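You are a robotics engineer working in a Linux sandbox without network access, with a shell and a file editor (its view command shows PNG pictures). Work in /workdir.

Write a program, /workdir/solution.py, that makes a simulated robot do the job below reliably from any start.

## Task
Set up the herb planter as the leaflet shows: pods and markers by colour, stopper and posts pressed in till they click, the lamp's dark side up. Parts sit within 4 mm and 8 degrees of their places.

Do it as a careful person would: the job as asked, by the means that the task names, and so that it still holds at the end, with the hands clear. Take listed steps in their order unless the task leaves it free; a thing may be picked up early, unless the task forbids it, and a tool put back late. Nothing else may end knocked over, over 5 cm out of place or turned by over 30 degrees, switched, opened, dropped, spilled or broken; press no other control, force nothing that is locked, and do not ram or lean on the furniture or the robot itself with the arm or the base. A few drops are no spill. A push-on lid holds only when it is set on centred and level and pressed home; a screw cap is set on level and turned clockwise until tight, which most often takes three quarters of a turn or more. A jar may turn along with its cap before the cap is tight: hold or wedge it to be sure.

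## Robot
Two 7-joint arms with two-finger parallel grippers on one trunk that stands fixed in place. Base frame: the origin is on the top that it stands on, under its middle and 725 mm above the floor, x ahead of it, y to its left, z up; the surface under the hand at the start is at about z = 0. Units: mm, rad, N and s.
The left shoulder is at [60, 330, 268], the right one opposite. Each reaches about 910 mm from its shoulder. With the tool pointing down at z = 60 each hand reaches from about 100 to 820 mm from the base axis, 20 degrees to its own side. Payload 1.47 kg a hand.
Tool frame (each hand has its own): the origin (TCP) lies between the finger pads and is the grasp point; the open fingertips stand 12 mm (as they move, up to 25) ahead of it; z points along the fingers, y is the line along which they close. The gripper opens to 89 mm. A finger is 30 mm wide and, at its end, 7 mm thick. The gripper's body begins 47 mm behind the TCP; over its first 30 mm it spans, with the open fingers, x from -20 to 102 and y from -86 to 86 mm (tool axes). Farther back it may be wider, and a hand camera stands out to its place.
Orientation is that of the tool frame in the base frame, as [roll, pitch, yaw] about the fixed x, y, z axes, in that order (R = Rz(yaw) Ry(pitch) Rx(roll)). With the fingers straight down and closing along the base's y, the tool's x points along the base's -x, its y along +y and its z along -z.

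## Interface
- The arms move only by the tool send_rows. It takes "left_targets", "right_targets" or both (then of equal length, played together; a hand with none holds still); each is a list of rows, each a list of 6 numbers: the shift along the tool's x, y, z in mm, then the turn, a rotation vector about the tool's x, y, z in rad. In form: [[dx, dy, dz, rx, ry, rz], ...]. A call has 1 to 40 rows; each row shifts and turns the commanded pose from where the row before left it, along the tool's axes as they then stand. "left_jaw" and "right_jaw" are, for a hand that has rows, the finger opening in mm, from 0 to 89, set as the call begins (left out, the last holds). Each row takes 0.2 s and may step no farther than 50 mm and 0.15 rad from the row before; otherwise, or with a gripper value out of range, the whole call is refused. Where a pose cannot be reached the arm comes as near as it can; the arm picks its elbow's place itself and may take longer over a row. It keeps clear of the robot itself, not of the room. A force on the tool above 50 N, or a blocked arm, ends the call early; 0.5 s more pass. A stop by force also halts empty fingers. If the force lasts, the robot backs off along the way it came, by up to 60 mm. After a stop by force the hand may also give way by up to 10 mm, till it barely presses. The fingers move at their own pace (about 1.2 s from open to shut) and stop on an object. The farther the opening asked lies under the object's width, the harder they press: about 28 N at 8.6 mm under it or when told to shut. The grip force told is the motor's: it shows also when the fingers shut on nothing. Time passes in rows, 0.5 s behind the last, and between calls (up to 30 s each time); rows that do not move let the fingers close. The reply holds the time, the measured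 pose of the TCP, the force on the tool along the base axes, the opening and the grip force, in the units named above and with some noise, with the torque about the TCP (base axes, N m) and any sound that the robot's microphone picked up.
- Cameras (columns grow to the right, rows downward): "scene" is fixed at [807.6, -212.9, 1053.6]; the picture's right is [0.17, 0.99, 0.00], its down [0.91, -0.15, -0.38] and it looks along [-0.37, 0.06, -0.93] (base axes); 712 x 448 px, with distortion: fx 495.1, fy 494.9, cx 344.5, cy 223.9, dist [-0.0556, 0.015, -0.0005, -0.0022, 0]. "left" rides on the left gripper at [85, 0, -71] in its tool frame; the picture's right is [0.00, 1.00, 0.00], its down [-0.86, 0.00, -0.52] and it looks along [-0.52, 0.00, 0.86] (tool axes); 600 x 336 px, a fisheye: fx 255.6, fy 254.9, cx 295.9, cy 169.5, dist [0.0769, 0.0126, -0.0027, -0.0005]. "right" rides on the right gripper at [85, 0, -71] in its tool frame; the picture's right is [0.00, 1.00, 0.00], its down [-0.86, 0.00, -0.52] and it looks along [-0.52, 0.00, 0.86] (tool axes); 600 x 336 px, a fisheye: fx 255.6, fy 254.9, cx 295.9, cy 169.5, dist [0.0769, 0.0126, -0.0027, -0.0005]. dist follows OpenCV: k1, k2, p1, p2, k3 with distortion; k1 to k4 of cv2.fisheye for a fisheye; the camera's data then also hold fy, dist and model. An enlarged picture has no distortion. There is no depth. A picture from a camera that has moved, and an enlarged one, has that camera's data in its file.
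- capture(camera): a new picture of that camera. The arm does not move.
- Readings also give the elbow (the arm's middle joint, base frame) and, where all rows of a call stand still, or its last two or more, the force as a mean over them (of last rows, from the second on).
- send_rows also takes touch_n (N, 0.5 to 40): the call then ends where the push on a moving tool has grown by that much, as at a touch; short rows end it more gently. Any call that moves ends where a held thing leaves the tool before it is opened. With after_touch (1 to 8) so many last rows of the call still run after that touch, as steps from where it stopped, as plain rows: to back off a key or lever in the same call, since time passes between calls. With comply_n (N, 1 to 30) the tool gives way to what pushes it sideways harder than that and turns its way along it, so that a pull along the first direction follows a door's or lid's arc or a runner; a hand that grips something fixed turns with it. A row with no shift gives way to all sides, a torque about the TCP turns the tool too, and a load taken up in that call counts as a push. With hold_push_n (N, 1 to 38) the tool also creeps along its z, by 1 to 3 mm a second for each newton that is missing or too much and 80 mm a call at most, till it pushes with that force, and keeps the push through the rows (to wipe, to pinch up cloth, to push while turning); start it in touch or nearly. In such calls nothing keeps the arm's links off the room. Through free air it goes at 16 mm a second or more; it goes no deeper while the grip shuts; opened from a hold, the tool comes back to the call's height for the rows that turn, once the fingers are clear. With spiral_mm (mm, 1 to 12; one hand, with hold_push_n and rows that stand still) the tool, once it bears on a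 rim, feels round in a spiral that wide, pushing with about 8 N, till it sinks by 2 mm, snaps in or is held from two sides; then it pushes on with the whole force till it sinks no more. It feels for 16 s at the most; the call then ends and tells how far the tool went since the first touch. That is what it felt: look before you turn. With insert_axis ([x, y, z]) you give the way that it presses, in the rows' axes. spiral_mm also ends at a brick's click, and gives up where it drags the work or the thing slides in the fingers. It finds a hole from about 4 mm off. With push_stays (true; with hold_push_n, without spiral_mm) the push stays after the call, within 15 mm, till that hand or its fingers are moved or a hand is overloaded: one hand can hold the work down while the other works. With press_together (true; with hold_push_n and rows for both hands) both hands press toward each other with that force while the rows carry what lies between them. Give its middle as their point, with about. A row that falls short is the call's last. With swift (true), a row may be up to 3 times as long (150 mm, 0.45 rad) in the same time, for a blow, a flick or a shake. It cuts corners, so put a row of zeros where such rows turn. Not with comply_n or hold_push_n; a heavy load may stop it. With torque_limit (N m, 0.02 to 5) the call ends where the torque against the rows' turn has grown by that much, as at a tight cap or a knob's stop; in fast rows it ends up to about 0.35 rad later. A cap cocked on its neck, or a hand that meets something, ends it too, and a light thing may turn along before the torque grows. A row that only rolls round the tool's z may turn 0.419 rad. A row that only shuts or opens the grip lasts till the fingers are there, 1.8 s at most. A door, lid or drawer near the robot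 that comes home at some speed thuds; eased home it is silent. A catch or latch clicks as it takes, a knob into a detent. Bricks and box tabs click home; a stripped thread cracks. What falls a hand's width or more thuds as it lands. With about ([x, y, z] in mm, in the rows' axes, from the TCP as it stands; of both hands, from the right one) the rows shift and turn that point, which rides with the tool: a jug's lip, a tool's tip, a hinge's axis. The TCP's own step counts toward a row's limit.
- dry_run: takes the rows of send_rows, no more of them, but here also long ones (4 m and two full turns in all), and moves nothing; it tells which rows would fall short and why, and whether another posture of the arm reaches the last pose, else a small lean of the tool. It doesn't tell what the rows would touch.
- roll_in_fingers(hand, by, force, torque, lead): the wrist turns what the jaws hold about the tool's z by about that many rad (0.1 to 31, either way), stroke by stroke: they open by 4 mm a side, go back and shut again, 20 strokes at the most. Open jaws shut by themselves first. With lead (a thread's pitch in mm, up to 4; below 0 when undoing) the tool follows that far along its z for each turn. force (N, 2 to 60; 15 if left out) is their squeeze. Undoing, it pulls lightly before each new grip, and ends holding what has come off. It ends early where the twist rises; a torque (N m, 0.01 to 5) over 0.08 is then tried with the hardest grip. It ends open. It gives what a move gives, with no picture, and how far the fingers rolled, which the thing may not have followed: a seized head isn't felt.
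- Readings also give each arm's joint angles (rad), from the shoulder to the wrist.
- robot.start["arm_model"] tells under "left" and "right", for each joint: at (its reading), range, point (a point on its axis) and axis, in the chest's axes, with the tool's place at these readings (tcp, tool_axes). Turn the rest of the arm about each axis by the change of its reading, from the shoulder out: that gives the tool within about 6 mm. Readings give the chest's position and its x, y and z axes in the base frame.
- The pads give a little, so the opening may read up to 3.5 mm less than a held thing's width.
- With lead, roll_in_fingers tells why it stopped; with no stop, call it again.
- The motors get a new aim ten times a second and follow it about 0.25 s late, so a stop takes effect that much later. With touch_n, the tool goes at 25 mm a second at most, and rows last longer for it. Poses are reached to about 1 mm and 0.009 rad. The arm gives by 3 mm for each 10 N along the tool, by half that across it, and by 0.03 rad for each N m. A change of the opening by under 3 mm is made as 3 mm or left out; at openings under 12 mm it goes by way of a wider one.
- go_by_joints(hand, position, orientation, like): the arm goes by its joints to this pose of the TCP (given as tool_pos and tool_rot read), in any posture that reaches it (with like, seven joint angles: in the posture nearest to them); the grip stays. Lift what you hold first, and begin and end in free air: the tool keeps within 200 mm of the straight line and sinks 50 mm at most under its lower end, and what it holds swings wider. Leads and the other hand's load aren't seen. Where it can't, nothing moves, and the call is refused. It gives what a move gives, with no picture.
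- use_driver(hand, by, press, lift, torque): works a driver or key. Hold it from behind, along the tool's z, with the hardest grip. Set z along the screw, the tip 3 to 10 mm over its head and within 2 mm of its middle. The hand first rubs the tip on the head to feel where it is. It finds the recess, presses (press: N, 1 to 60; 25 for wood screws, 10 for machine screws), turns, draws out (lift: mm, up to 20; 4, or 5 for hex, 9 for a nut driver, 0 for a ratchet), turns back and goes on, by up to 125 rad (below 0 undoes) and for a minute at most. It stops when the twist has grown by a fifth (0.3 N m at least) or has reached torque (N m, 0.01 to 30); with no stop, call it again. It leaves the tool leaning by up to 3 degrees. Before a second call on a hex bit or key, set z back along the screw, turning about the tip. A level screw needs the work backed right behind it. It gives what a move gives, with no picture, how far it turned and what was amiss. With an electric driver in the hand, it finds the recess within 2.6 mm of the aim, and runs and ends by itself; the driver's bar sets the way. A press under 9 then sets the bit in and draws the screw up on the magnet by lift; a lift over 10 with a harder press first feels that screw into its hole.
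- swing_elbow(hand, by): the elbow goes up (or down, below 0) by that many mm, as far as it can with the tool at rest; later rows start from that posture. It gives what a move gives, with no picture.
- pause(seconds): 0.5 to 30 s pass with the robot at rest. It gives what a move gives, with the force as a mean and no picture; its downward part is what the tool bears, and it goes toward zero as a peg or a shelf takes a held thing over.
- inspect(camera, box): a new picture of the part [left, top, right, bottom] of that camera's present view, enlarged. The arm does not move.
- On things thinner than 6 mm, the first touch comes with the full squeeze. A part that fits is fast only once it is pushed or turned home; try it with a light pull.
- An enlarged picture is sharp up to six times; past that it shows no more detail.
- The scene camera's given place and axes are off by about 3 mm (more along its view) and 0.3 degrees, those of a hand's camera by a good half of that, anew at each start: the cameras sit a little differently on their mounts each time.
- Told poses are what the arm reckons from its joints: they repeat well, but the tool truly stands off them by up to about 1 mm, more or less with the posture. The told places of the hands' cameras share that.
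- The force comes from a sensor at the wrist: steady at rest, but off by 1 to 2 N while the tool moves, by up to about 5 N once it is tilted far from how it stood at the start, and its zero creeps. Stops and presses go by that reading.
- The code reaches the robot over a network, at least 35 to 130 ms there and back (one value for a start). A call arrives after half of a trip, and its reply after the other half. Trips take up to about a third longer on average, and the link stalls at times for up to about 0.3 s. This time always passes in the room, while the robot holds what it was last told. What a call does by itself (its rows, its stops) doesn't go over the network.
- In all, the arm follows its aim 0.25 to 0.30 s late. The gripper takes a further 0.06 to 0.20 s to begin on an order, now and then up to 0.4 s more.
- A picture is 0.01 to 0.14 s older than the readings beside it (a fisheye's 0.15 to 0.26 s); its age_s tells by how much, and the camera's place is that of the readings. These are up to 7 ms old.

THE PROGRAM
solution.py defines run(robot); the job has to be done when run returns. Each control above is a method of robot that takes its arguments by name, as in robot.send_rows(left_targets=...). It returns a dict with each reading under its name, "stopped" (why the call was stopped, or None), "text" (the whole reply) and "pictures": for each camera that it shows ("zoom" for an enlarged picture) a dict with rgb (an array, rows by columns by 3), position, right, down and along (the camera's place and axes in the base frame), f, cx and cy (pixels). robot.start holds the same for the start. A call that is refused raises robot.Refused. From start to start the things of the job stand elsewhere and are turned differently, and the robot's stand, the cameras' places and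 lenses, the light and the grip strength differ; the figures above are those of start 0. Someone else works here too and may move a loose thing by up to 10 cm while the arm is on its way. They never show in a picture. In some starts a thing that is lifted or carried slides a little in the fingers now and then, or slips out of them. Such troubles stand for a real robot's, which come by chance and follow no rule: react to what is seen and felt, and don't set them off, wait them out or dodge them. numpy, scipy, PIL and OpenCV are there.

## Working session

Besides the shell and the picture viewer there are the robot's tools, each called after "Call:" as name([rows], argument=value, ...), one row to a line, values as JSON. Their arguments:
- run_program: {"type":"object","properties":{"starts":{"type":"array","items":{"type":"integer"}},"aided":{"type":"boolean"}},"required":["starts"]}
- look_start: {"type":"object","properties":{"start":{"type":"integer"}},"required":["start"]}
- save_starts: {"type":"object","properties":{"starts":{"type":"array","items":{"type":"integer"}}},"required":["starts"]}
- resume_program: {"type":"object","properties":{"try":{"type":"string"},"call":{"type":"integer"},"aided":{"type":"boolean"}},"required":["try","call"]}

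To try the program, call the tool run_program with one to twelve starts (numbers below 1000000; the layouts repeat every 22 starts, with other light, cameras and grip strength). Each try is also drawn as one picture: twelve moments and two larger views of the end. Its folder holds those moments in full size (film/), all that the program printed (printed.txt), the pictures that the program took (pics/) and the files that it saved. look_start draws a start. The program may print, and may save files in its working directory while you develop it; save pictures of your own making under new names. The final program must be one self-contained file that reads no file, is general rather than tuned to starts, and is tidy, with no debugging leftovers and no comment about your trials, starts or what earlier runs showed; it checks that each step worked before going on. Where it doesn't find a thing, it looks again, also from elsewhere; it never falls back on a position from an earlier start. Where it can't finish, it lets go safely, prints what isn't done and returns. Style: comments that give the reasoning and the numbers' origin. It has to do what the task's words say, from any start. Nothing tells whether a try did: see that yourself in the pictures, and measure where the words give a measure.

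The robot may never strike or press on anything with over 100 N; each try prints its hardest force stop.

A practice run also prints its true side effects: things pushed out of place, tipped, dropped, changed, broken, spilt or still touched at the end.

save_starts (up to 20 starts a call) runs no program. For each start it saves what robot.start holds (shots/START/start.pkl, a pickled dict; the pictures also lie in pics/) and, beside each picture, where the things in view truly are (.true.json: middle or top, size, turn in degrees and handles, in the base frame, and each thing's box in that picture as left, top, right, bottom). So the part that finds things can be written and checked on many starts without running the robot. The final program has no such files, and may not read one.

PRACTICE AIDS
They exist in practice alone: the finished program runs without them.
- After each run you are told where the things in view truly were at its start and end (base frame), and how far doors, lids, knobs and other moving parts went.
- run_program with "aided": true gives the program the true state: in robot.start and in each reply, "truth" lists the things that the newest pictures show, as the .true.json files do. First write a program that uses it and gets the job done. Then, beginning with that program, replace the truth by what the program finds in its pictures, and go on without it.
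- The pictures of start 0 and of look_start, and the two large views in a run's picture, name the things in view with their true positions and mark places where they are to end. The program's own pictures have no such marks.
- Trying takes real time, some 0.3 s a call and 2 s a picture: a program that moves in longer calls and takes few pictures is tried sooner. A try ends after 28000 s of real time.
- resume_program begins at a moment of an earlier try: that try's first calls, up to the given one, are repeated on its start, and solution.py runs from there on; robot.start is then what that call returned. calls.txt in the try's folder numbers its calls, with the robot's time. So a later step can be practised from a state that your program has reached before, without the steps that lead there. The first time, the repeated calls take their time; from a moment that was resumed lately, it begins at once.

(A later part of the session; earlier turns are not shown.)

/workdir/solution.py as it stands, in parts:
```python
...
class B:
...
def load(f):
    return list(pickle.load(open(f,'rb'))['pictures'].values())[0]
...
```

```bash
cd /workdir; mkdir -p src; cat > src/a_head.py <<'E'
"""Sets up the herb planter in the leaflet's order: baskets, pods, domes, markers, stopper, posts, lamp.

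Every thing has a small model made of boxes, cylinders and the edges that show in a picture. The scene
camera finds the things, the hand cameras measure them again just before each grasp and each insertion,
and the same models tell which grasps and paths are free. A part that lies or leans is stood up first.
Each part is checked in its place before the next one is fetched.

Lengths are in mm, angles in rad, forces in N. A pose is a 4 x 4 matrix in the base frame.
"""
import itertools
from functools import lru_cache

import cv2
import numpy as np

E
cat > src/b_geometry.py <<'E'
# ---------------------------------------------------------------------------------------- geometry

X, Y, Z = np.eye(3)
norm = np.linalg.norm


def unit(v):
    return v / (norm(v, axis=-1, keepdims=True) + 1e-12)


def turn(rotvec):
    return cv2.Rodrigues(np.array(rotvec, float))[0]


def rotvec(R):
    """The rotation vector of R; written out for small turns, which OpenCV rounds to zero."""
    if np.trace(R) > 2.9999:
        return np.array([R[2, 1] - R[1, 2], R[0, 2] - R[2, 0], R[1, 0] - R[0, 1]]) / 2
    return cv2.Rodrigues(np.array(R, float))[0].ravel()


def pose(position=(0, 0, 0), R=np.eye(3)):
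    T = np.eye(4)
    T[:3, :3], T[:3, 3] = R, position
    return T


def inverse(T):
    return pose(-T[:3, :3].T @ T[:3, 3], T[:3, :3].T)


def apply(T, points):
    return np.asarray(points, float) @ T[:3, :3].T + T[:3, 3]


def shifted(T, by):
    return pose(T[:3, 3] + by, T[:3, :3])


def angle(a, b):
    return np.arctan2(norm(np.cross(a, b)), a @ b)


def swing(a, b):
    """The rotation vector of the shortest turn that takes direction a to direction b."""
    axis = np.cross(a, b)
    if norm(axis) < 1e-9:
        axis = np.cross(a, X if abs(a[0]) < 0.9 else Y)
    return unit(axis) * angle(a, b)


def heading(v):
    return np.arctan2(v[1], v[0])


def wrap(a):
    return (a + np.pi) % (2 * np.pi) - np.pi


def around(count):
    return np.arange(count) * 2 * np.pi / count


def apart(A, B):
    return norm(A[:3, 3] - B[:3, 3])


def between(A, B, step, step_turn=0.14):
    """Evenly spaced poses from A (left out) to B. A row may turn by 0.15 rad at most."""
    shift, rv = B[:3, 3] - A[:3, 3], rotvec(B[:3, :3] @ A[:3, :3].T)
    n = int(max(1, np.ceil(norm(shift) / step), np.ceil(norm(rv) / step_turn)))
    return [pose(A[:3, 3] + shift * k / n, turn(rv * k / n) @ A[:3, :3]) for k in range(1, n + 1)]


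class Solids:
    """A set of boxes and cylinders: each has a pose, three half sizes and a flag for round."""

    def __init__(self, poses=(), half=(), is_round=()):
        self.poses = np.array(poses, float).reshape(-1, 4, 4)
        self.half = np.array(half, float).reshape(-1, 3)
        self.is_round = np.array(is_round, bool)

    def __add__(self, other):
        return Solids(np.r_[self.poses, other.poses], np.r_[self.half, other.half],
                      np.r_[self.is_round, other.is_round])

    def moved(self, T):
        return Solids(T @ self.poses, self.half, self.is_round)

    def only(self, keep):
        return Solids(self.poses[keep], self.half[keep], self.is_round[keep])

    def _local(self, points):
        """The points in each solid's own frame, as [solid, axis, point]."""
        return self.poses[:, :3, :3].transpose(0, 2, 1) @ (points.T - self.poses[:, :3, 3:])

    def distances(self, points):
        """Signed distance of each point from each solid, as [solid, point]."""
        local, is_round = self._local(points), self.is_round
        over = np.abs(local) - self.half[:, :, None]
        over[is_round, 0] = np.sqrt(local[is_round, 0] ** 2 + local[is_round, 1] ** 2) - self.half[is_round, :1]
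        over[is_round, 1] = -1e3
        return np.sqrt((np.maximum(over, 0) ** 2).sum(1)) + np.minimum(over.max(1), 0)

    def near(self, centre, radius):
        return self.only(self.distances(centre[None])[:, 0] < radius)

    def clearance(self, points, enough=40.0):
        """The smallest distance of any of the points from any solid, as far as it is under `enough`."""
        low, high = points.min(0), points.max(0)
        reach = (np.abs(self.poses[:, :3, :3]) @ self.half[:, :, None])[..., 0] + enough
        centres = self.poses[:, :3, 3]
        close = self.only(((centres + reach > low) & (centres - reach < high)).all(1))
        return close.distances(points).min(initial=enough)

    def hide(self, points, eye, shrink=0.0):
        """Which points cannot be seen from `eye`: the sight line is cut with each solid's slabs."""
        start = self._local(points)
        ray = self._local(eye[None]) - start + 1e-9
        half = np.maximum(self.half - shrink, 0.01)[:, :, None]
        middle, spread = -start / ray, half / np.abs(ray)
        s, r = start[self.is_round, :2], ray[self.is_round, :2]
        length = (r * r).sum(1)
        nearest = -(s * r).sum(1) / length
        chord = nearest ** 2 - ((s * s).sum(1) - half[self.is_round, 0] ** 2) / length
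        middle[self.is_round, :2] = nearest[:, None]
        spread[self.is_round, :2] = (np.sign(chord) * np.sqrt(np.abs(chord)))[:, None]
        return (np.maximum((middle - spread).max(1), 0) < np.minimum((middle + spread).min(1), 1)).any(0)

    def surfaces(self, spacing):
        """For each solid, points on its surface that are at most `spacing` apart."""
        clouds = []
        for T, half, is_round in zip(self.poses, self.half, self.is_round):
            counts = np.ceil(2 * half / spacing).astype(int) + 1
            if is_round:
                counts[:2] = np.maximum(counts[:2], 5)
            grid = np.stack(np.meshgrid(*[np.linspace(-1, 1, n) for n in counts]), -1).reshape(-1, 3)
            grid = grid[np.abs(grid).max(1) == 1]
            if is_round:
                grid[:, :2] = unit(grid[:, :2]) * np.abs(grid[:, :2]).max(1, keepdims=True)
            clouds.append(apply(T, grid * half))
        return clouds


def box(x, y, z):
    """A box, given by its ranges along the three axes."""
    ranges = np.array([x, y, z], float)
    return Solids([pose(ranges.mean(1))], [np.abs(ranges[:, 1] - ranges[:, 0]) / 2], [False])


def cylinder(radius, z0, z1, x=0.0, y=0.0):
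    return Solids([pose([x, y, (z0 + z1) / 2])], [[radius, radius, abs(z1 - z0) / 2]], [True])


def bar(a, b, half_x, half_y):
    """A box that runs from point a to point b."""
    a, b = np.array(a, float), np.array(b, float)
    return Solids([pose((a + b) / 2, turn(swing(Z, b - a)))], [[half_x, half_y, norm(b - a) / 2]], [False])


E
cat > src/e_arm.py <<'E'
# ---------------------------------------------------------------------------------------- the arms

DOWN = np.diag([1.0, -1.0, -1.0])  # fingers straight down, the hand camera on the +x side


class Trouble(Exception):
    """A step did not work; the job looks again and tries anew."""


def link_reach(opening):
    """A finger rides on two parallel 55 mm links: how far they reach outward and forward."""
    outward = opening / 2 - 9.0
    return outward, np.sqrt(55.0 ** 2 - outward ** 2)


def fingertip(opening):
    """How far the fingertips stand ahead of the TCP: 12 when open, 25 when nearly shut."""
    return link_reach(opening)[1] - 30.0


@lru_cache(None)
def gripper(opening):
    """The gripper's solids in the tool frame (measured in pictures of it) and points on their surface."""
    pad, tip = opening / 2, fingertip(opening)
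    outward, forward = link_reach(opening)
    pivot = np.array([0, 35.0, -91.0])
    joint = pivot + [0, outward, forward]
    knuckle = pivot + turn(-0.5 * X) @ (joint - pivot) * 0.9
    finger = (box((-16, 16), (pad, pad + 7.5), (tip - 40, tip))
              + box((-9, 9), (pad + 7.5, pad + 14), (tip - 40, tip - 8))
              + box((-14, 14), (pad + 4, pad + 18), (tip - 54, tip - 40))
              + bar(joint, [0, pad + 11, tip - 46], 12, 7.5)
              + bar(knuckle - 0.3 * (joint - knuckle), joint, 7, 7.5) + bar(pivot, knuckle, 7, 7))
    fingers = finger + finger.moved(pose(R=turn(np.pi * Z)))
    body = (box((-24, 30), (-52, 52), (-75, -47)) + box((-35, 36), (-51, 51), (-150, -75))
            + box((-57, -35), (-25, 25), (-122, -82)))
    camera = box((75, 109), (-13, 13), (-101, -67)) + bar([35, 0, -122], [85, 0, -88], 7, 6)
    points = np.vstack(fingers.surfaces(8) + (body + camera).surfaces(13))
    return fingers + body, points[points[:, 2] > -125]


class Arm:
    """One arm: its readings, a model that foretells its posture, and moves given as poses."""

    def __init__(self, robot, side):
        self.robot, self.side = robot, side
        model = robot.start["arm_model"][side]
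        chest = np.array(robot.start["chest position"])
        self.at, self.range = np.array(model["at"]), np.array(model["range"])
        self.points, self.axes = np.array(model["point"]) + chest, unit(np.array(model["axis"]))
        self.tool_at = pose(model["tcp"] + chest, np.array(model["tool_axes"]).T)
        self.shoulder = self.points[0]
        self.mount_error = np.eye(4)  # how the camera truly sits, against where it is said to sit
        self.read(robot.start)
        self.aim = self.tool  # the commanded pose, from which the next rows count

    def read(self, reply):
        side = self.side
        roll, pitch, yaw = reply[side + "_tool_rot"]
        self.tool = pose(reply[side + "_tool_pos"], turn(yaw * Z) @ turn(pitch * Y) @ turn(roll * X))
        self.joints = np.array(reply[side + "_joint angles"])
        self.force = np.array(reply[side + "_contact_force"])
        self.moment = np.array(reply[side + "_moment"])
        self.opening, self.squeeze = reply[side + "_grip_width"], reply[side + "_grip_force"]

    def forward(self, joints):
        """The tool's pose, and each joint's point and axis, for these joint angles."""
        R, t, points, axes = np.eye(3), np.zeros(3), [], []
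        for point, axis, change in zip(self.points, self.axes, joints - self.at):
            points.append(R @ point + t)
            axes.append(R @ axis)
            R = R @ turn(axis * change)
            t = points[-1] - R @ point
        return pose(t, R) @ self.tool_at, np.array(points), np.array(axes)

    def follow(self, joints, goal):
        """The joints at `goal`, reached as the arm does it, by the least joint motion; None if out of reach."""
        for _ in range(30):
            T, points, axes = self.forward(joints)
            # Lengths are scaled by 300 mm so that they weigh about as much as angles.
            error = np.r_[(goal[:3, 3] - T[:3, 3]) / 300, rotvec(goal[:3, :3] @ T[:3, :3].T)]
            if norm(error) < 0.01:
                inside = (joints > self.range[:, 0] + 0.08) & (joints < self.range[:, 1] - 0.08)
                # The elbow is stretched at 0.4 rad; close to that the arm gets slow and inexact.
                return joints if inside.all() and joints[3] > 0.7 else None
            J = np.r_[np.cross(axes, T[:3, 3] - points).T / 300, axes.T]
            step = J.T @ np.linalg.solve(J @ J.T + 1e-3 * np.eye(6), error)
            joints = joints + step * min(1.0, 0.5 / np.abs(step).max())
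        return None

    def posture(self, goal):
        """Joints for `goal` with the elbow up and the wrist's roll within half a turn of its middle."""
        sense = self.axes[0][2]  # the arms are mirror images
        bearing = heading(goal[:3, 3] - 247 * goal[:3, 2] - self.shoulder)
        roll = wrap(bearing - self.lean_and_yaw(goal)[1])
        return self.follow(np.array([sense * bearing, 0.3, 0, 1.8, 0, 1.0, sense * roll]), goal)

    @staticmethod
    def lean_and_yaw(T):
        lean = swing(-Z, T[:3, 2])
        return lean, heading(turn(-lean) @ T[:3, 0])

    def links(self, joints):
        """Centres of balls of 48 mm radius that fill the links, with the housings beside joints 2, 4 and 6."""
        T, p, a = self.forward(joints)
        share = np.linspace(0, 1, 6)[:, None]
        forearm_end = p[4] + a[4] * ((p[3] - p[4]) @ a[4])
        upper, fore = p[1] + share * (p[2] - p[1]), p[4] + share * (forearm_end - p[4])
        wrist = T[:3, 3] - np.array([[160], [205], [250]]) * T[:3, 2]
        housings = [middle + side * out for side in (-1, 1) for middle, out in
                    ((upper[1], 55 * a[1]), (p[3], 55 * a[3]), (fore[4], 40 * a[3]), (p[5], 40 * a[5]))]
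        return np.vstack([upper[1:], fore, wrist, housings])

    def send(self, path, jaw=None, **options):
        """Plays a list of poses as rows and returns the last reply."""
        for first in range(0, len(path), 40):
            rows = []
            for T in path[first:first + 40]:
                step = inverse(self.aim) @ T
                rows.append([float(v) for v in np.r_[step[:3, 3], rotvec(step[:3, :3])].round(6)])
                self.aim = T
            options[self.side + "_targets"] = rows
            if jaw is not None:
                options[self.side + "_jaw"] = float(jaw)
            reply = self.robot.send_rows(**options)
            self.read(reply)
            fell_short = "out of reach" in reply["text"]
            if reply["stopped"] or fell_short or "hold_push_n" in options:
                self.aim = self.tool
                if fell_short:
                    raise Trouble(f"the {self.side} hand fell short of its aim")
                break
        return reply

    def routes(self, goal):
        """Paths to `goal`: up, across in an arc about the shoulder, and down; the lowest ones first."""
        start = self.aim
        (lean0, yaw0), (lean1, yaw1) = self.lean_and_yaw(start), self.lean_and_yaw(goal)
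        a, b = (start[:3, 3] - self.shoulder)[:2], (goal[:3, 3] - self.shoulder)[:2]
        # The wrist turns the way that keeps joint 7 off its ends, even where that is the longer one.
        roll0 = self.axes[0][2] * self.joints[6]
        roll0 += wrap(heading(a) - yaw0 - roll0)
        spin = heading(b) - heading(a) - (wrap(heading(b) - yaw1) - roll0)
        arc = np.hypot(norm(b) - norm(a), max(norm(a), norm(b)) * (heading(b) - heading(a)))
        n = int(max(1, np.ceil(arc / 45), np.ceil(np.hypot(spin, norm(lean1 - lean0)) / 0.13)))
        for floor in [0.0, *np.arange(min(start[2, 3], goal[2, 3]) + 30, 460, 30)]:
            z0, z1 = max(start[2, 3], floor), max(goal[2, 3], floor)
            corners = [start]
            for s in np.linspace(0, 1, n + 1):
                bearing, radius = heading(a) + s * (heading(b) - heading(a)), norm(a) + s * (norm(b) - norm(a))
                x, y = self.shoulder[:2] + radius * np.array([np.cos(bearing), np.sin(bearing)])
                R = turn(lean0 + s * (lean1 - lean0)) @ turn((yaw0 + s * spin) * Z) @ DOWN
                corners.append(pose([x, y, z0 + s * (z1 - z0)], R))
            corners.append(goal)
            yield [T for A, B in zip(corners, corners[1:]) if np.abs(A - B).max() > 1e-4
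                   for T in between(A, B, 48)] or [goal]


E
cat > dev/collect.py <<'E'
import pickle
def project0(c,P):
    q=(np.asarray(P,float)-c['position'])@np.array([c['right'],c['down'],c['along']]).T
    return q[...,:2]/q[...,2:]*c['f']+[c['cx'],c['cy']]
def run(robot):
    arms={s:Arm(robot,s) for s in ('left','right')}
    D=[]; truth=robot.start['truth']
    def keep(tag,r,**kw):
        D.append(dict(tag=tag,pic=list(r['pictures'].values())[0],arms={s:(a.tool,a.joints,a.opening) for s,a in arms.items()},truth=r.get('truth'),**kw))
    def go(a,T,jaw=None,floor=0):
        for path in a.routes(T):
            if min(p[2,3] for p in path[len(path)//3:2*len(path)//3+1])>=floor: break
        a.send(path,jaw)
    def park(a):
        s=np.sign(a.shoulder[1]); go(a,pose([380,560*s,380],turn(0.3*s*Z)@DOWN),floor=340)
    for a in arms.values(): park(a)
    keep('scene',robot.capture(camera='scene')); sc=D[0]['pic']
    L=[t for t in truth if t['name']=='grow lamp'][0]; P=[t for t in truth if t['name']=='herb planter'][0]
    TL=pose(L['centre'][:2]+[0],turn(np.radians(L['yaw'])*Z))
    uv=project0(sc,apply(TL,[[u,v,30] for u in range(-470,421,40) for v in range(-300,171,40)]))
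    uv=uv[(uv>0).all(1)&(uv<[712,448]).all(1)]
    d=norm(sc['position']-P['centre']); w=600*sc['f']/d; size=np.array([w,w*448/712]); m=45*sc['f']/d
    lo,hi=uv.min(0),uv.max(0); n=np.ceil((hi-lo-2*m)/(size-2*m)).astype(int)
    for x in np.linspace(lo[0],hi[0]-size[0],n[0]):
        for y in np.linspace(lo[1],hi[1]-size[1],n[1]):
            if ((uv>np.array([x,y])+m)&(uv<np.array([x,y])+size-m)).all(1).any():
                keep('tile',robot.inspect(camera='scene',box=[int(x),int(y),int(x+size[0]),int(min(447,y+size[1]))]))
    front=np.radians(L['yaw'])-np.pi/2
    extra=[dict(name='lamp post',centre=list(apply(TL,[195,30,79])))]
    for s,a in arms.items():
        b=heading(np.array(P['centre'])-a.shoulder)
        for k,dy in enumerate((-1.5,0,1.5)):
            go(a,pose(P['centre'][:2]+[200],turn((b+dy)*Z)@DOWN),jaw=89,floor=300 if k==0 else 0)
            keep('calib',robot.inspect(camera=s,box=[120,20,480,222]),side=s)
            keep('calibf',robot.capture(camera=s),side=s)
        TT=sorted([t for t in truth+extra if t['name']!='herb planter'],key=lambda t:abs(apply(inverse(TL),t['centre'])[0]))
        for t in TT:
            if (apply(inverse(TL),t['centre'])[0]>-50)!=(s=='left'): continue
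            T=pose(list(t['centre'][:2])+[185],turn(front*Z)@DOWN)
            for k in range(12):
                if a.posture(T) is not None and norm((T[:3,3]-a.shoulder)[:2])<640: break
                T=shifted(T,-20*unit((T[:3,3]-a.shoulder)*[1,1,0]))
            else: print('skip',t); continue
            try: go(a,T,jaw=66)
            except Trouble as e: print(e,t); continue
            keep('hover',robot.inspect(camera=s,box=[196,40,396,240]),side=s,thing=t)
        park(a)
    pickle.dump(dict(D=D,start={k:v for k,v in robot.start.items() if k!='pictures'}),open('data.pkl','wb'))
    print('.'*1500)
E
cat src/a_head.py src/b_geometry.py src/e_arm.py dev/collect.py > solution.py
python - <<'E'
import pickle,types,time
from solution import *
r=types.SimpleNamespace(start=pickle.load(open('shots/0/start.pkl','rb')))
for s in ('left','right'):
    a=Arm(r,s)
    t=time.time()
    for yaw in (-2,0,2): print(a.posture(pose([530,0,100],turn(yaw*Z)@DOWN)))
    print(time.time()-t)
print(gripper(89)[1].shape, gripper(89)[1].max(0), gripper(20)[1][:500].max(0))
bad=0
for i in range(40):
    r=types.SimpleNamespace(start=pickle.load(open(f'shots/{i}/start.pkl','rb')))
    o=[]
    for s in ('left','right'):
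        a=Arm(r,s); sg=np.sign(a.shoulder[1]); q=a.joints
        for T in next(a.routes(pose([380,560*sg,380],turn(0.3*sg*Z)@DOWN))):
            q=a.follow(q,T) if q is not None else None
        o.append((a.tool[:3,3].round().tolist(),round(a.joints[6].item(),1),None if q is None else round(q[2].item(),1)))
    if i%3==0 or any(x[2] is None for x in o): print(i,o)
E
```

```text
[ 6.12241894e-01  4.85879488e-01  1.30584773e-05  1.76713445e+00
 -6.65181577e-05  8.88662869e-01 -1.38770629e+00]
[ 6.12305174e-01  4.85844225e-01  4.00128999e-05  1.76719034e+00
 -8.30451612e-05  8.88642108e-01  6.12391246e-01]
[ 6.12292132e-01  4.85997703e-01  3.44492895e-05  1.76694719e+00
 -7.97767032e-05  8.88731961e-01  2.61237121e+00]
0.0037784576416015625
[6.12454870e-01 4.86226120e-01 2.33140108e-05 1.76665853e+00
 8.84033132e-05 8.88715549e-01 2.61241760e+00]
[6.12484750e-01 4.86356650e-01 3.59904032e-05 1.76645168e+00
 8.04267096e-05 8.88791811e-01 6.12463716e-01]
[ 6.12521466e-01  4.86236834e-01  5.17079477e-05  1.76664161e+00
  7.10612531e-05  8.88721517e-01 -1.38747977e+00]
0.002721071243286133
(1055, 3) [109.          91.22500941  12.00892762] [16.         69.97909737 24.99090834]
0 [([463.0, -4.0, 361.0], -2.4, -0.4), ([400.0, -353.0, 280.0], -2.6, -0.7)]
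3 [([368.0, 136.0, 340.0], -2.5, -0.5), ([351.0, -174.0, 331.0], -2.4, -0.6)]
6 [([390.0, 36.0, 323.0], -2.4, -0.5), ([316.0, -232.0, 380.0], -2.4, -0.6)]
9 [([388.0, 49.0, 318.0], -2.4, -0.4), ([360.0, -291.0, 362.0], -2.5, -0.6)]
12 [([376.0, 108.0, 345.0], -2.5, -0.5), ([408.0, -219.0, 283.0], -2.5, -0.7)]
15 [([380.0, 96.0, 319.0], -2.5, -0.5), ([365.0, -284.0, 331.0], -2.5, -0.6)]
18 [([358.0, 294.0, 333.0], -2.7, -0.5), ([462.0, -20.0, 302.0], -2.5, -0.3)]
21 [([369.0, 132.0, 366.0], -2.4, -0.6), ([472.0, -258.0, 322.0], -2.8, -0.6)]
24 [([372.0, 125.0, 338.0], -2.5, -0.5), ([411.0, -214.0, 311.0], -2.4, -0.7)]
27 [([433.0, 164.0, 296.0], -2.6, -0.7), ([373.0, -120.0, 321.0], -2.4, -0.6)]
30 [([379.0, 99.0, 338.0], -2.5, -0.5), ([347.0, -182.0, 381.0], -2.4, -0.6)]
33 [([390.0, 249.0, 372.0], -2.4, -0.8), ([386.0, -63.0, 311.0], -2.5, -0.4)]
36 [([376.0, 109.0, 359.0], -2.5, -0.5), ([392.0, -246.0, 326.0], -2.4, -0.7)]
39 [([362.0, 148.0, 342.0], -2.5, -0.5), ([377.0, -105.0, 362.0], -2.5, -0.5)]
```

```bash
cd /workdir; sed -i 's/turn(-0.5 \* X)/turn(-0.38 * X)/; s/knuckle - 0.3 \* (joint - knuckle)/knuckle - 0.2 * (joint - knuckle)/' src/e_arm.py; sed -i "s/'\.'\*1500/'.'*3000/" dev/collect.py; cat src/a_head.py src/b_geometry.py src/e_arm.py dev/collect.py > solution.py
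```

```text
(no output)
```

Call:
run_program(starts=[0,1,3,4,9,14,16,17,18,19,20,21], aided=true)

```text
start 0: the program ran to its end; ended at 76 s after 61 calls; force stops 0; side effects: none; picture: runs/009_start0/film.png
truly, at the start (base frame, mm): herb planter middle [481.0, -156.0, 42.0], turned 135.0 degrees; seed basket middle [692.0, -337.0, 34.0], turned 168.0 degrees; green seed pod middle [622.0, -363.0, 36.0], turned 163.0 degrees; seedling dome middle [474.0, 12.0, 31.0], turned 73.0 degrees; green herb marker middle [174.0, -38.0, 52.0], turned 135.0 degrees; seed basket middle [666.0, -527.0, 21.0], turned 48.0 degrees; purple seed pod middle [286.0, -36.0, 36.0], turned 103.0 degrees; seedling dome middle [306.0, 127.0, 31.0], turned 134.0 degrees; purple herb marker middle [262.0, 49.0, 52.0], turned 135.0 degrees; seed basket middle [544.0, -424.0, 34.0], turned 135.0 degrees; red seed pod middle [658.0, -216.0, 36.0], turned 73.0 degrees; seedling dome middle [374.0, 80.0, 31.0], turned -28.0 degrees; red herb marker middle [218.0, 6.0, 52.0], turned 135.0 degrees; grow lamp middle [396.0, -240.0, 59.0], turned 135.0 degrees; filler stopper middle [230.0, -53.0, 22.0], turned 135.0 degrees; lamp post middle [502.0, -389.0, 79.0], turned 135.0 degrees
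truly, at the end (base frame, mm): herb planter middle [481.0, -156.0, 42.0], turned 135.0 degrees; seed basket middle [692.0, -337.0, 34.0], turned 168.0 degrees; green seed pod middle [622.0, -363.0, 36.0], turned 163.0 degrees; seedling dome middle [474.0, 12.0, 31.0], turned 73.0 degrees; green herb marker middle [174.0, -38.0, 52.0], turned 135.0 degrees; seed basket middle [666.0, -527.0, 21.0], turned 48.0 degrees; purple seed pod middle [286.0, -36.0, 36.0], turned 103.0 degrees; seedling dome middle [306.0, 127.0, 31.0], turned 134.0 degrees; purple herb marker middle [262.0, 49.0, 52.0], turned 135.0 degrees; seed basket middle [544.0, -424.0, 34.0], turned 135.0 degrees; red seed pod middle [658.0, -216.0, 36.0], turned 73.0 degrees; seedling dome middle [374.0, 80.0, 31.0], turned -28.0 degrees; red herb marker middle [218.0, 6.0, 52.0], turned 135.0 degrees; grow lamp middle [396.0, -240.0, 59.0], turned 135.0 degrees; filler stopper middle [230.0, -53.0, 22.0], turned 135.0 degrees; lamp post middle [502.0, -389.0, 79.0], turned 135.0 degrees
..............................................................................................................................................................................................................................................................................................................................................................................................................................................................................................................................................................................................................................................................................................................................................................................................................................................................................................................................................................................................................................................................................................................................................................................................................................................................................................................................................................................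.....................................................................................................................................................................................................................................................................................................................................................................................................................................................................................................................................................................................................................................................................................................................................................................................................................................................................................................................................................................................................................................................................................................................................................................................................................

start 1: the program crashed; ended at 17 s after 8 calls; force stops 0; side effects: none; picture: runs/009_start1/film.png
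truly, at the start (base frame, mm): herb planter middle [547.0, -136.0, 42.0], turned 133.0 degrees; seed basket middle [755.0, -375.0, 34.0], turned 146.0 degrees; green seed pod middle [657.0, -355.0, 36.0], turned 133.0 degrees; seedling dome middle [417.0, 23.0, 31.0], turned 133.0 degrees; green herb marker middle [243.0, -10.0, 52.0], turned 133.0 degrees; seed basket middle [704.0, -528.0, 22.0], turned 56.0 degrees; purple seed pod middle [340.0, -70.0, 36.0], turned 49.0 degrees; seedling dome middle [548.0, -1.0, 31.0], turned 86.0 degrees; purple herb marker middle [333.0, 75.0, 52.0], turned 133.0 degrees; seed basket middle [739.0, -246.0, 34.0], turned 121.0 degrees; red seed pod middle [715.0, -322.0, 36.0], turned 32.0 degrees; seedling dome middle [690.0, -96.0, 27.0], turned -97.0 degrees; red herb marker middle [288.0, 32.0, 52.0], turned 133.0 degrees; grow lamp middle [459.0, -219.0, 59.0], turned 133.0 degrees; filler stopper middle [299.0, -27.0, 22.0], turned 133.0 degrees; lamp post middle [561.0, -370.0, 79.0], turned 133.0 degrees
truly, at the end (base frame, mm): herb planter middle [547.0, -136.0, 42.0], turned 133.0 degrees; seed basket middle [755.0, -375.0, 34.0], turned 146.0 degrees; green seed pod middle [657.0, -355.0, 36.0], turned 133.0 degrees; seedling dome middle [417.0, 23.0, 31.0], turned 133.0 degrees; green herb marker middle [243.0, -10.0, 52.0], turned 133.0 degrees; seed basket middle [704.0, -528.0, 22.0], turned 56.0 degrees; purple seed pod middle [340.0, -70.0, 36.0], turned 49.0 degrees; seedling dome middle [548.0, -1.0, 31.0], turned 86.0 degrees; purple herb marker middle [333.0, 75.0, 52.0], turned 133.0 degrees; seed basket middle [739.0, -246.0, 34.0], turned 121.0 degrees; red seed pod middle [715.0, -322.0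, 36.0], turned 32.0 degrees; seedling dome middle [690.0, -96.0, 27.0], turned -97.0 degrees; red herb marker middle [288.0, 32.0, 52.0], turned 133.0 degrees; grow lamp middle [459.0, -219.0, 59.0], turned 133.0 degrees; filler stopper middle [299.0, -27.0, 22.0], turned 133.0 degrees; lamp post middle [561.0, -370.0, 79.0], turned 133.0 degrees
Traceback (most recent call last):
  File "solution.py", line 366, in run
    go(a,pose(P['centre'][:2]+[200],turn((b+dy)*Z)@DOWN),jaw=89,floor=300 if k==0 else 0)
    ~~^^^^^^^^^^^^^^^^^^^^^^^^^^^^^^^^^^^^^^^^^^^^^^^^^^^^^^^^^^^^^^^^^^^^^^^^^^^^^^^^^^^
  File "solution.py", line 346, in go
    a.send(path,jaw)
    ~~~~~~^^^^^^^^^^
  File "solution.py", line 306, in send
    raise Trouble(f"the {self.side} hand fell short of its aim")
<run_path>.Trouble: the left hand fell short of its aim

start 3: the program ran to its end; ended at 72 s after 59 calls; force stops 0; side effects: none; picture: runs/009_start3/film.png
truly, at the start (base frame, mm): herb planter middle [501.0, -34.0, 42.0], turned 92.0 degrees; seed basket middle [405.0, -424.0, 22.0], turned 168.0 degrees; green seed pod middle [459.0, -266.0, 36.0], turned 89.0 degrees; seedling dome middle [343.0, -70.0, 28.0], turned -13.0 degrees; green herb marker middle [406.0, 270.0, 52.0], turned 89.0 degrees; seed basket middle [484.0, -428.0, 22.0], turned -20.0 degrees; purple seed pod middle [446.0, 166.0, 36.0], turned 61.0 degrees; seedling dome middle [541.0, 189.0, 31.0], turned -23.0 degrees; purple herb marker middle [530.0, 268.0, 52.0], turned 89.0 degrees; seed basket middle [349.0, -284.0, 34.0], turned 68.0 degrees; red seed pod middle [619.0, -201.0, 36.0], turned 42.0 degrees; seedling dome middle [629.0, 25.0, 31.0], turned 153.0 degrees;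 red herb marker middle [468.0, 269.0, 52.0], turned 89.0 degrees; grow lamp middle [414.0, -30.0, 59.0], turned 89.0 degrees; filler stopper middle [434.0, 220.0, 22.0], turned 89.0 degrees; lamp post middle [380.0, -209.0, 79.0], turned 89.0 degrees
truly, at the end (base frame, mm): herb planter middle [501.0, -34.0, 42.0], turned 92.0 degrees; seed basket middle [405.0, -424.0, 22.0], turned 168.0 degrees; green seed pod middle [459.0, -266.0, 36.0], turned 89.0 degrees; seedling dome middle [343.0, -70.0, 28.0], turned -13.0 degrees; green herb marker middle [406.0, 270.0, 52.0], turned 89.0 degrees; seed basket middle [484.0, -428.0, 22.0], turned -20.0 degrees; purple seed pod middle [446.0, 166.0, 36.0], turned 61.0 degrees; seedling dome middle [541.0, 189.0, 31.0], turned -23.0 degrees; purple herb marker middle [530.0, 268.0, 52.0], turned 89.0 degrees; seed basket middle [349.0, -284.0, 34.0], turned 68.0 degrees; red seed pod middle [619.0, -201.0, 36.0], turned 42.0 degrees; seedling dome middle [629.0, 25.0, 31.0], turned 153.0 degrees; red herb marker middle [468.0, 269.0, 52.0], turned 89.0 degrees; grow lamp middle [414.0, -30.0, 59.0], turned 89.0 degrees; filler stopper middle [434.0, 220.0, 22.0], turned 89.0 degrees; lamp post middle [380.0, -209.0, 79.0], turned 89.0 degrees
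................................................................................................................................................................................................................................................................................................................................................................................................................................................................................................................................................................................................................................................................................................................................................................................................................................................................................................................................................................................................................................................................................................................................................................................................................................................................................................................................................................................................................................................................................................................................................................................................................................................................................................................................................................................................................................................................................................................................................................................................................................................................................................................................................................................................................................................................................................................................................................................................................................................................................................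...................................................................................................

start 4: the program ran to its end; ended at 73 s after 59 calls; force stops 0; side effects: none; picture: runs/009_start4/film.png
truly, at the start (base frame, mm): herb planter middle [536.0, -43.0, 42.0], turned 89.0 degrees; seed basket middle [505.0, -429.0, 22.0], turned -135.0 degrees; green seed pod middle [463.0, -277.0, 36.0], turned 89.0 degrees; seedling dome middle [366.0, 9.0, 31.0], turned 62.0 degrees; green herb marker middle [407.0, 259.0, 52.0], turned 89.0 degrees; seed basket middle [427.0, -424.0, 22.0], turned -84.0 degrees; purple seed pod middle [469.0, 158.0, 36.0], turned 89.0 degrees; seedling dome middle [629.0, 31.0, 31.0], turned -27.0 degrees; purple herb marker middle [530.0, 257.0, 52.0], turned 89.0 degrees; seed basket middle [388.0, -276.0, 34.0], turned 89.0 degrees; red seed pod middle [517.0, -290.0, 36.0], turned 83.0 degrees; seedling dome middle [634.0, 193.0, 31.0], turned 160.0 degrees; red herb marker middle [469.0, 258.0, 52.0], turned 89.0 degrees; grow lamp middle [416.0, -41.0, 59.0], turned 89.0 degrees; filler stopper middle [435.0, 209.0, 22.0], turned 89.0 degrees; lamp post middle [384.0, -221.0, 79.0], turned 89.0 degrees
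truly, at the end (base frame, mm): herb planter middle [536.0, -43.0, 42.0], turned 89.0 degrees; seed basket middle [505.0, -429.0, 22.0], turned -135.0 degrees; green seed pod middle [463.0, -277.0, 36.0], turned 89.0 degrees; seedling dome middle [366.0, 9.0, 31.0], turned 62.0 degrees; green herb marker middle [407.0, 259.0, 52.0], turned 89.0 degrees; seed basket middle [427.0, -424.0, 22.0], turned -84.0 degrees; purple seed pod middle [469.0, 158.0, 36.0], turned 89.0 degrees; seedling dome middle [629.0, 31.0, 31.0], turned -27.0 degrees; purple herb marker middle [530.0, 257.0, 52.0], turned 89.0 degrees; seed basket middle [388.0, -276.0, 34.0], turned 89.0 degrees; red seed pod middle [517.0, -290.0, 36.0], turned 83.0 degrees; seedling dome middle [634.0, 193.0, 31.0], turned 160.0 degrees; red herb marker middle [469.0, 258.0, 52.0], turned 89.0 degrees; grow lamp middle [416.0, -41.0, 59.0], turned 89.0 degrees; filler stopper middle [435.0, 209.0, 22.0], turned 89.0 degrees; lamp post middle [384.0, -221.0, 79.0], turned 89.0 degrees
......................................................................................................................................................................................................................................................................................................................................................................................................................................................................................................................................................................................................................................................................................................................................................................................................................................................................................................................................................................................................................................................................................................................................................................................................................................................................................................................................................................................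.............................................................................................................................................................................................................................................................................................................................................................................................................................................................................................................................................................................................................................................................................................................................................................................................................................................................................................................................................................................................................................................................................................................................................................................................................

start 9: the program crashed; ended at 18 s after 8 calls; force stops 0; side effects: none; picture: runs/009_start9/film.png
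truly, at the start (base frame, mm): herb planter middle [552.0, -156.0, 42.0], turned 135.0 degrees; seed basket middle [676.0, -563.0, 22.0], turned 147.0 degrees; green seed pod middle [668.0, -371.0, 36.0], turned 135.0 degrees; seedling dome middle [589.0, -8.0, 27.0], turned -147.0 degrees; green herb marker middle [245.0, -38.0, 52.0], turned 135.0 degrees; seed basket middle [768.0, -366.0, 34.0], turned -158.0 degrees; purple seed pod middle [361.0, -64.0, 36.0], turned 135.0 degrees; seedling dome middle [649.0, -65.0, 27.0], turned -57.0 degrees; purple herb marker middle [332.0, 49.0, 52.0], turned 135.0 degrees; seed basket middle [377.0, -301.0, 22.0], turned 135.0 degrees; red seed pod middle [704.0, -332.0, 36.0], turned 121.0 degrees; seedling dome middle [409.0, 100.0, 31.0], turned 174.0 degrees; red herb marker middle [288.0, 6.0, 52.0], turned 135.0 degrees; grow lamp middle [467.0, -240.0, 59.0], turned 135.0 degrees; filler stopper middle [301.0, -53.0, 22.0], turned 135.0 degrees; lamp post middle [573.0, -389.0, 79.0], turned 135.0 degrees
truly, at the end (base frame, mm): herb planter middle [552.0, -156.0, 42.0], turned 135.0 degrees; seed basket middle [676.0, -563.0, 22.0], turned 147.0 degrees; green seed pod middle [668.0, -371.0, 36.0], turned 135.0 degrees; seedling dome middle [589.0, -8.0, 27.0], turned -147.0 degrees; green herb marker middle [245.0, -38.0, 52.0], turned 135.0 degrees; seed basket middle [768.0, -366.0, 34.0], turned -158.0 degrees; purple seed pod middle [361.0, -64.0, 36.0], turned 135.0 degrees; seedling dome middle [649.0, -65.0, 27.0], turned -57.0 degrees; purple herb marker middle [332.0, 49.0, 52.0], turned 135.0 degrees; seed basket middle [377.0, -301.0, 22.0], turned 135.0 degrees; red seed pod middle [704.0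, -332.0, 36.0], turned 121.0 degrees; seedling dome middle [409.0, 100.0, 31.0], turned 174.0 degrees; red herb marker middle [288.0, 6.0, 52.0], turned 135.0 degrees; grow lamp middle [467.0, -240.0, 59.0], turned 135.0 degrees; filler stopper middle [301.0, -53.0, 22.0], turned 135.0 degrees; lamp post middle [573.0, -389.0, 79.0], turned 135.0 degrees
Traceback (most recent call last):
  File "solution.py", line 366, in run
    go(a,pose(P['centre'][:2]+[200],turn((b+dy)*Z)@DOWN),jaw=89,floor=300 if k==0 else 0)
    ~~^^^^^^^^^^^^^^^^^^^^^^^^^^^^^^^^^^^^^^^^^^^^^^^^^^^^^^^^^^^^^^^^^^^^^^^^^^^^^^^^^^^
  File "solution.py", line 346, in go
    a.send(path,jaw)
    ~~~~~~^^^^^^^^^^
  File "solution.py", line 306, in send
    raise Trouble(f"the {self.side} hand fell short of its aim")
<run_path>.Trouble: the left hand fell short of its aim

start 14: the program crashed; ended at 19 s after 8 calls; force stops 0; side effects: none; picture: runs/009_start14/film.png
truly, at the start (base frame, mm): herb planter middle [530.0, -150.0, 42.0], turned 90.0 degrees; seed basket middle [462.0, -511.0, 28.0], turned -146.0 degrees; green seed pod middle [460.0, -385.0, 36.0], turned 90.0 degrees; seedling dome middle [660.0, 194.0, 25.0], turned 90.0 degrees; green herb marker middle [396.0, 150.0, 52.0], turned 90.0 degrees; seed basket middle [344.0, -512.0, 27.0], turned 146.0 degrees; purple seed pod middle [480.0, 42.0, 36.0], turned 68.0 degrees; seedling dome middle [636.0, 28.0, 31.0], turned -64.0 degrees; purple herb marker middle [520.0, 150.0, 52.0], turned 90.0 degrees; seed basket middle [405.0, -392.0, 34.0], turned 97.0 degrees; red seed pod middle [588.0, -388.0, 36.0], turned -79.0 degrees; seedling dome middle [667.0, -165.0, 26.0], turned 26.0 degrees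; red herb marker middle [458.0, 150.0, 52.0], turned 90.0 degrees; grow lamp middle [410.0, -150.0, 59.0], turned 90.0 degrees; filler stopper middle [425.0, 100.0, 22.0], turned 90.0 degrees; lamp post middle [380.0, -330.0, 79.0], turned 90.0 degrees
truly, at the end (base frame, mm): herb planter middle [530.0, -150.0, 42.0], turned 90.0 degrees; seed basket middle [462.0, -511.0, 28.0], turned -146.0 degrees; green seed pod middle [460.0, -385.0, 36.0], turned 90.0 degrees; seedling dome middle [660.0, 194.0, 25.0], turned 90.0 degrees; green herb marker middle [396.0, 150.0, 52.0], turned 90.0 degrees; seed basket middle [344.0, -512.0, 27.0], turned 146.0 degrees; purple seed pod middle [480.0, 42.0, 36.0], turned 68.0 degrees; seedling dome middle [636.0, 28.0, 31.0], turned -64.0 degrees; purple herb marker middle [520.0, 150.0, 52.0], turned 90.0 degrees; seed basket middle [405.0, -392.0, 34.0], turned 97.0 degrees; red seed pod middle [588.0, -388.0, 36.0], turned -79.0 degrees; seedling dome middle [667.0, -165.0, 26.0], turned 26.0 degrees; red herb marker middle [458.0, 150.0, 52.0], turned 90.0 degrees; grow lamp middle [410.0, -150.0, 59.0], turned 90.0 degrees; filler stopper middle [425.0, 100.0, 22.0], turned 90.0 degrees; lamp post middle [380.0, -330.0, 79.0], turned 90.0 degrees
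Traceback (most recent call last):
  File "solution.py", line 366, in run
    go(a,pose(P['centre'][:2]+[200],turn((b+dy)*Z)@DOWN),jaw=89,floor=300 if k==0 else 0)
    ~~^^^^^^^^^^^^^^^^^^^^^^^^^^^^^^^^^^^^^^^^^^^^^^^^^^^^^^^^^^^^^^^^^^^^^^^^^^^^^^^^^^^
  File "solution.py", line 346, in go
    a.send(path,jaw)
    ~~~~~~^^^^^^^^^^
  File "solution.py", line 306, in send
    raise Trouble(f"the {self.side} hand fell short of its aim")
<run_path>.Trouble: the left hand fell short of its aim

start 16: the program ran to its end; ended at 74 s after 61 calls; force stops 0; side effects: none; picture: runs/009_start16/film.png
truly, at the start (base frame, mm): herb planter middle [530.0, -50.0, 42.0], turned 90.0 degrees; seed basket middle [501.0, -425.0, 22.0], turned -159.0 degrees; green seed pod middle [460.0, -285.0, 36.0], turned 90.0 degrees; seedling dome middle [335.0, 244.0, 26.0], turned -146.0 degrees; green herb marker middle [396.0, 250.0, 52.0], turned 90.0 degrees; seed basket middle [425.0, -406.0, 28.0], turned -40.0 degrees; purple seed pod middle [497.0, 180.0, 36.0], turned 69.0 degrees; seedling dome middle [644.0, 222.0, 31.0], turned 155.0 degrees; purple herb marker middle [520.0, 250.0, 52.0], turned 90.0 degrees; seed basket middle [373.0, -302.0, 34.0], turned 64.0 degrees; red seed pod middle [571.0, -318.0, 36.0], turned -41.0 degrees; seedling dome middle [626.0, -69.0, 31.0], turned -2.0 degrees; red herb marker middle [458.0, 250.0, 52.0], turned 90.0 degrees; grow lamp middle [410.0, -50.0, 59.0], turned 90.0 degrees; filler stopper middle [425.0, 200.0, 22.0], turned 90.0 degrees; lamp post middle [380.0, -230.0, 79.0], turned 90.0 degrees
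truly, at the end (base frame, mm): herb planter middle [530.0, -50.0, 42.0], turned 90.0 degrees; seed basket middle [501.0, -425.0, 22.0], turned -159.0 degrees; green seed pod middle [460.0, -285.0, 36.0], turned 90.0 degrees; seedling dome middle [335.0, 244.0, 26.0], turned -146.0 degrees; green herb marker middle [396.0, 250.0, 52.0], turned 90.0 degrees; seed basket middle [425.0, -406.0, 28.0], turned -40.0 degrees; purple seed pod middle [497.0, 180.0, 36.0], turned 69.0 degrees; seedling dome middle [644.0, 222.0, 31.0], turned 155.0 degrees; purple herb marker middle [520.0, 250.0, 52.0], turned 90.0 degrees; seed basket middle [373.0, -302.0, 34.0], turned 64.0 degrees; red seed pod middle [571.0, -318.0, 36.0], turned -41.0 degrees; seedling dome middle [626.0, -69.0, 31.0], turned -2.0 degrees; red herb marker middle [458.0, 250.0, 52.0], turned 90.0 degrees; grow lamp middle [410.0, -50.0, 59.0], turned 90.0 degrees; filler stopper middle [425.0, 200.0, 22.0], turned 90.0 degrees; lamp post middle [380.0, -230.0, 79.0], turned 90.0 degrees
.................................................................................................................................................................................................................................................................................................................................................................................................................................................................................................................................................................................................................................................................................................................................................................................................................................................................................................................................................................................................................................................................................................................................................................................................................................................................................................................................................................................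..................................................................................................................................................................................................................................................................................................................................................................................................................................................................................................................................................................................................................................................................................................................................................................................................................................................................................................................................................................................................................................................................................................................................................................................................................

start 17: the program ran to its end; ended at 71 s after 59 calls; force stops 0; side effects: none; picture: runs/009_start17/film.png
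truly, at the start (base frame, mm): herb planter middle [530.0, 0.0, 42.0], turned 90.0 degrees; seed basket middle [496.0, -361.0, 27.0], turned -14.0 degrees; green seed pod middle [460.0, -235.0, 36.0], turned 90.0 degrees; seedling dome middle [371.0, -45.0, 31.0], turned -89.0 degrees; green herb marker middle [396.0, 300.0, 52.0], turned 90.0 degrees; seed basket middle [326.0, -307.0, 22.0], turned -104.0 degrees; purple seed pod middle [460.0, 200.0, 36.0], turned 90.0 degrees; seedling dome middle [624.0, 283.0, 31.0], turned -77.0 degrees; purple herb marker middle [520.0, 300.0, 52.0], turned 90.0 degrees; seed basket middle [301.0, -100.0, 22.0], turned 80.0 degrees; red seed pod middle [563.0, -224.0, 36.0], turned 128.0 degrees; seedling dome middle [660.0, 127.0, 28.0], turned -48.0 degrees; red herb marker middle [458.0, 300.0, 52.0], turned 90.0 degrees; grow lamp middle [410.0, 0.0, 59.0], turned 90.0 degrees; filler stopper middle [425.0, 250.0, 22.0], turned 90.0 degrees; lamp post middle [380.0, -180.0, 79.0], turned 90.0 degrees
truly, at the end (base frame, mm): herb planter middle [530.0, 0.0, 42.0], turned 90.0 degrees; seed basket middle [496.0, -361.0, 27.0], turned -14.0 degrees; green seed pod middle [460.0, -235.0, 36.0], turned 90.0 degrees; seedling dome middle [371.0, -45.0, 31.0], turned -89.0 degrees; green herb marker middle [396.0, 300.0, 52.0], turned 90.0 degrees; seed basket middle [326.0, -307.0, 22.0], turned -104.0 degrees; purple seed pod middle [460.0, 200.0, 36.0], turned 90.0 degrees; seedling dome middle [624.0, 283.0, 31.0], turned -77.0 degrees; purple herb marker middle [520.0, 300.0, 52.0], turned 90.0 degrees; seed basket middle [302.0, -102.0, 21.0], turned 81.0 degrees; red seed pod middle [563.0, -224.0, 36.0], turned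 128.0 degrees; seedling dome middle [660.0, 127.0, 28.0], turned -48.0 degrees; red herb marker middle [458.0, 300.0, 52.0], turned 90.0 degrees; grow lamp middle [410.0, 0.0, 59.0], turned 90.0 degrees; filler stopper middle [425.0, 250.0, 22.0], turned 90.0 degrees; lamp post middle [380.0, -180.0, 79.0], turned 90.0 degrees
......................................................................................................................................................................................................................................................................................................................................................................................................................................................................................................................................................................................................................................................................................................................................................................................................................................................................................................................................................................................................................................................................................................................................................................................................................................................................................................................................................................................................................................................................................................................................................................................................................................................................................................................................................................................................................................................................................................................................................................................................................................................................................................................................................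.............................................................................................................................................................................................................................................................................................................................................................................................................................................

start 18: the program crashed; ended at 50 s after 42 calls; force stops 0; side effects: none; picture: runs/009_start18/film.png
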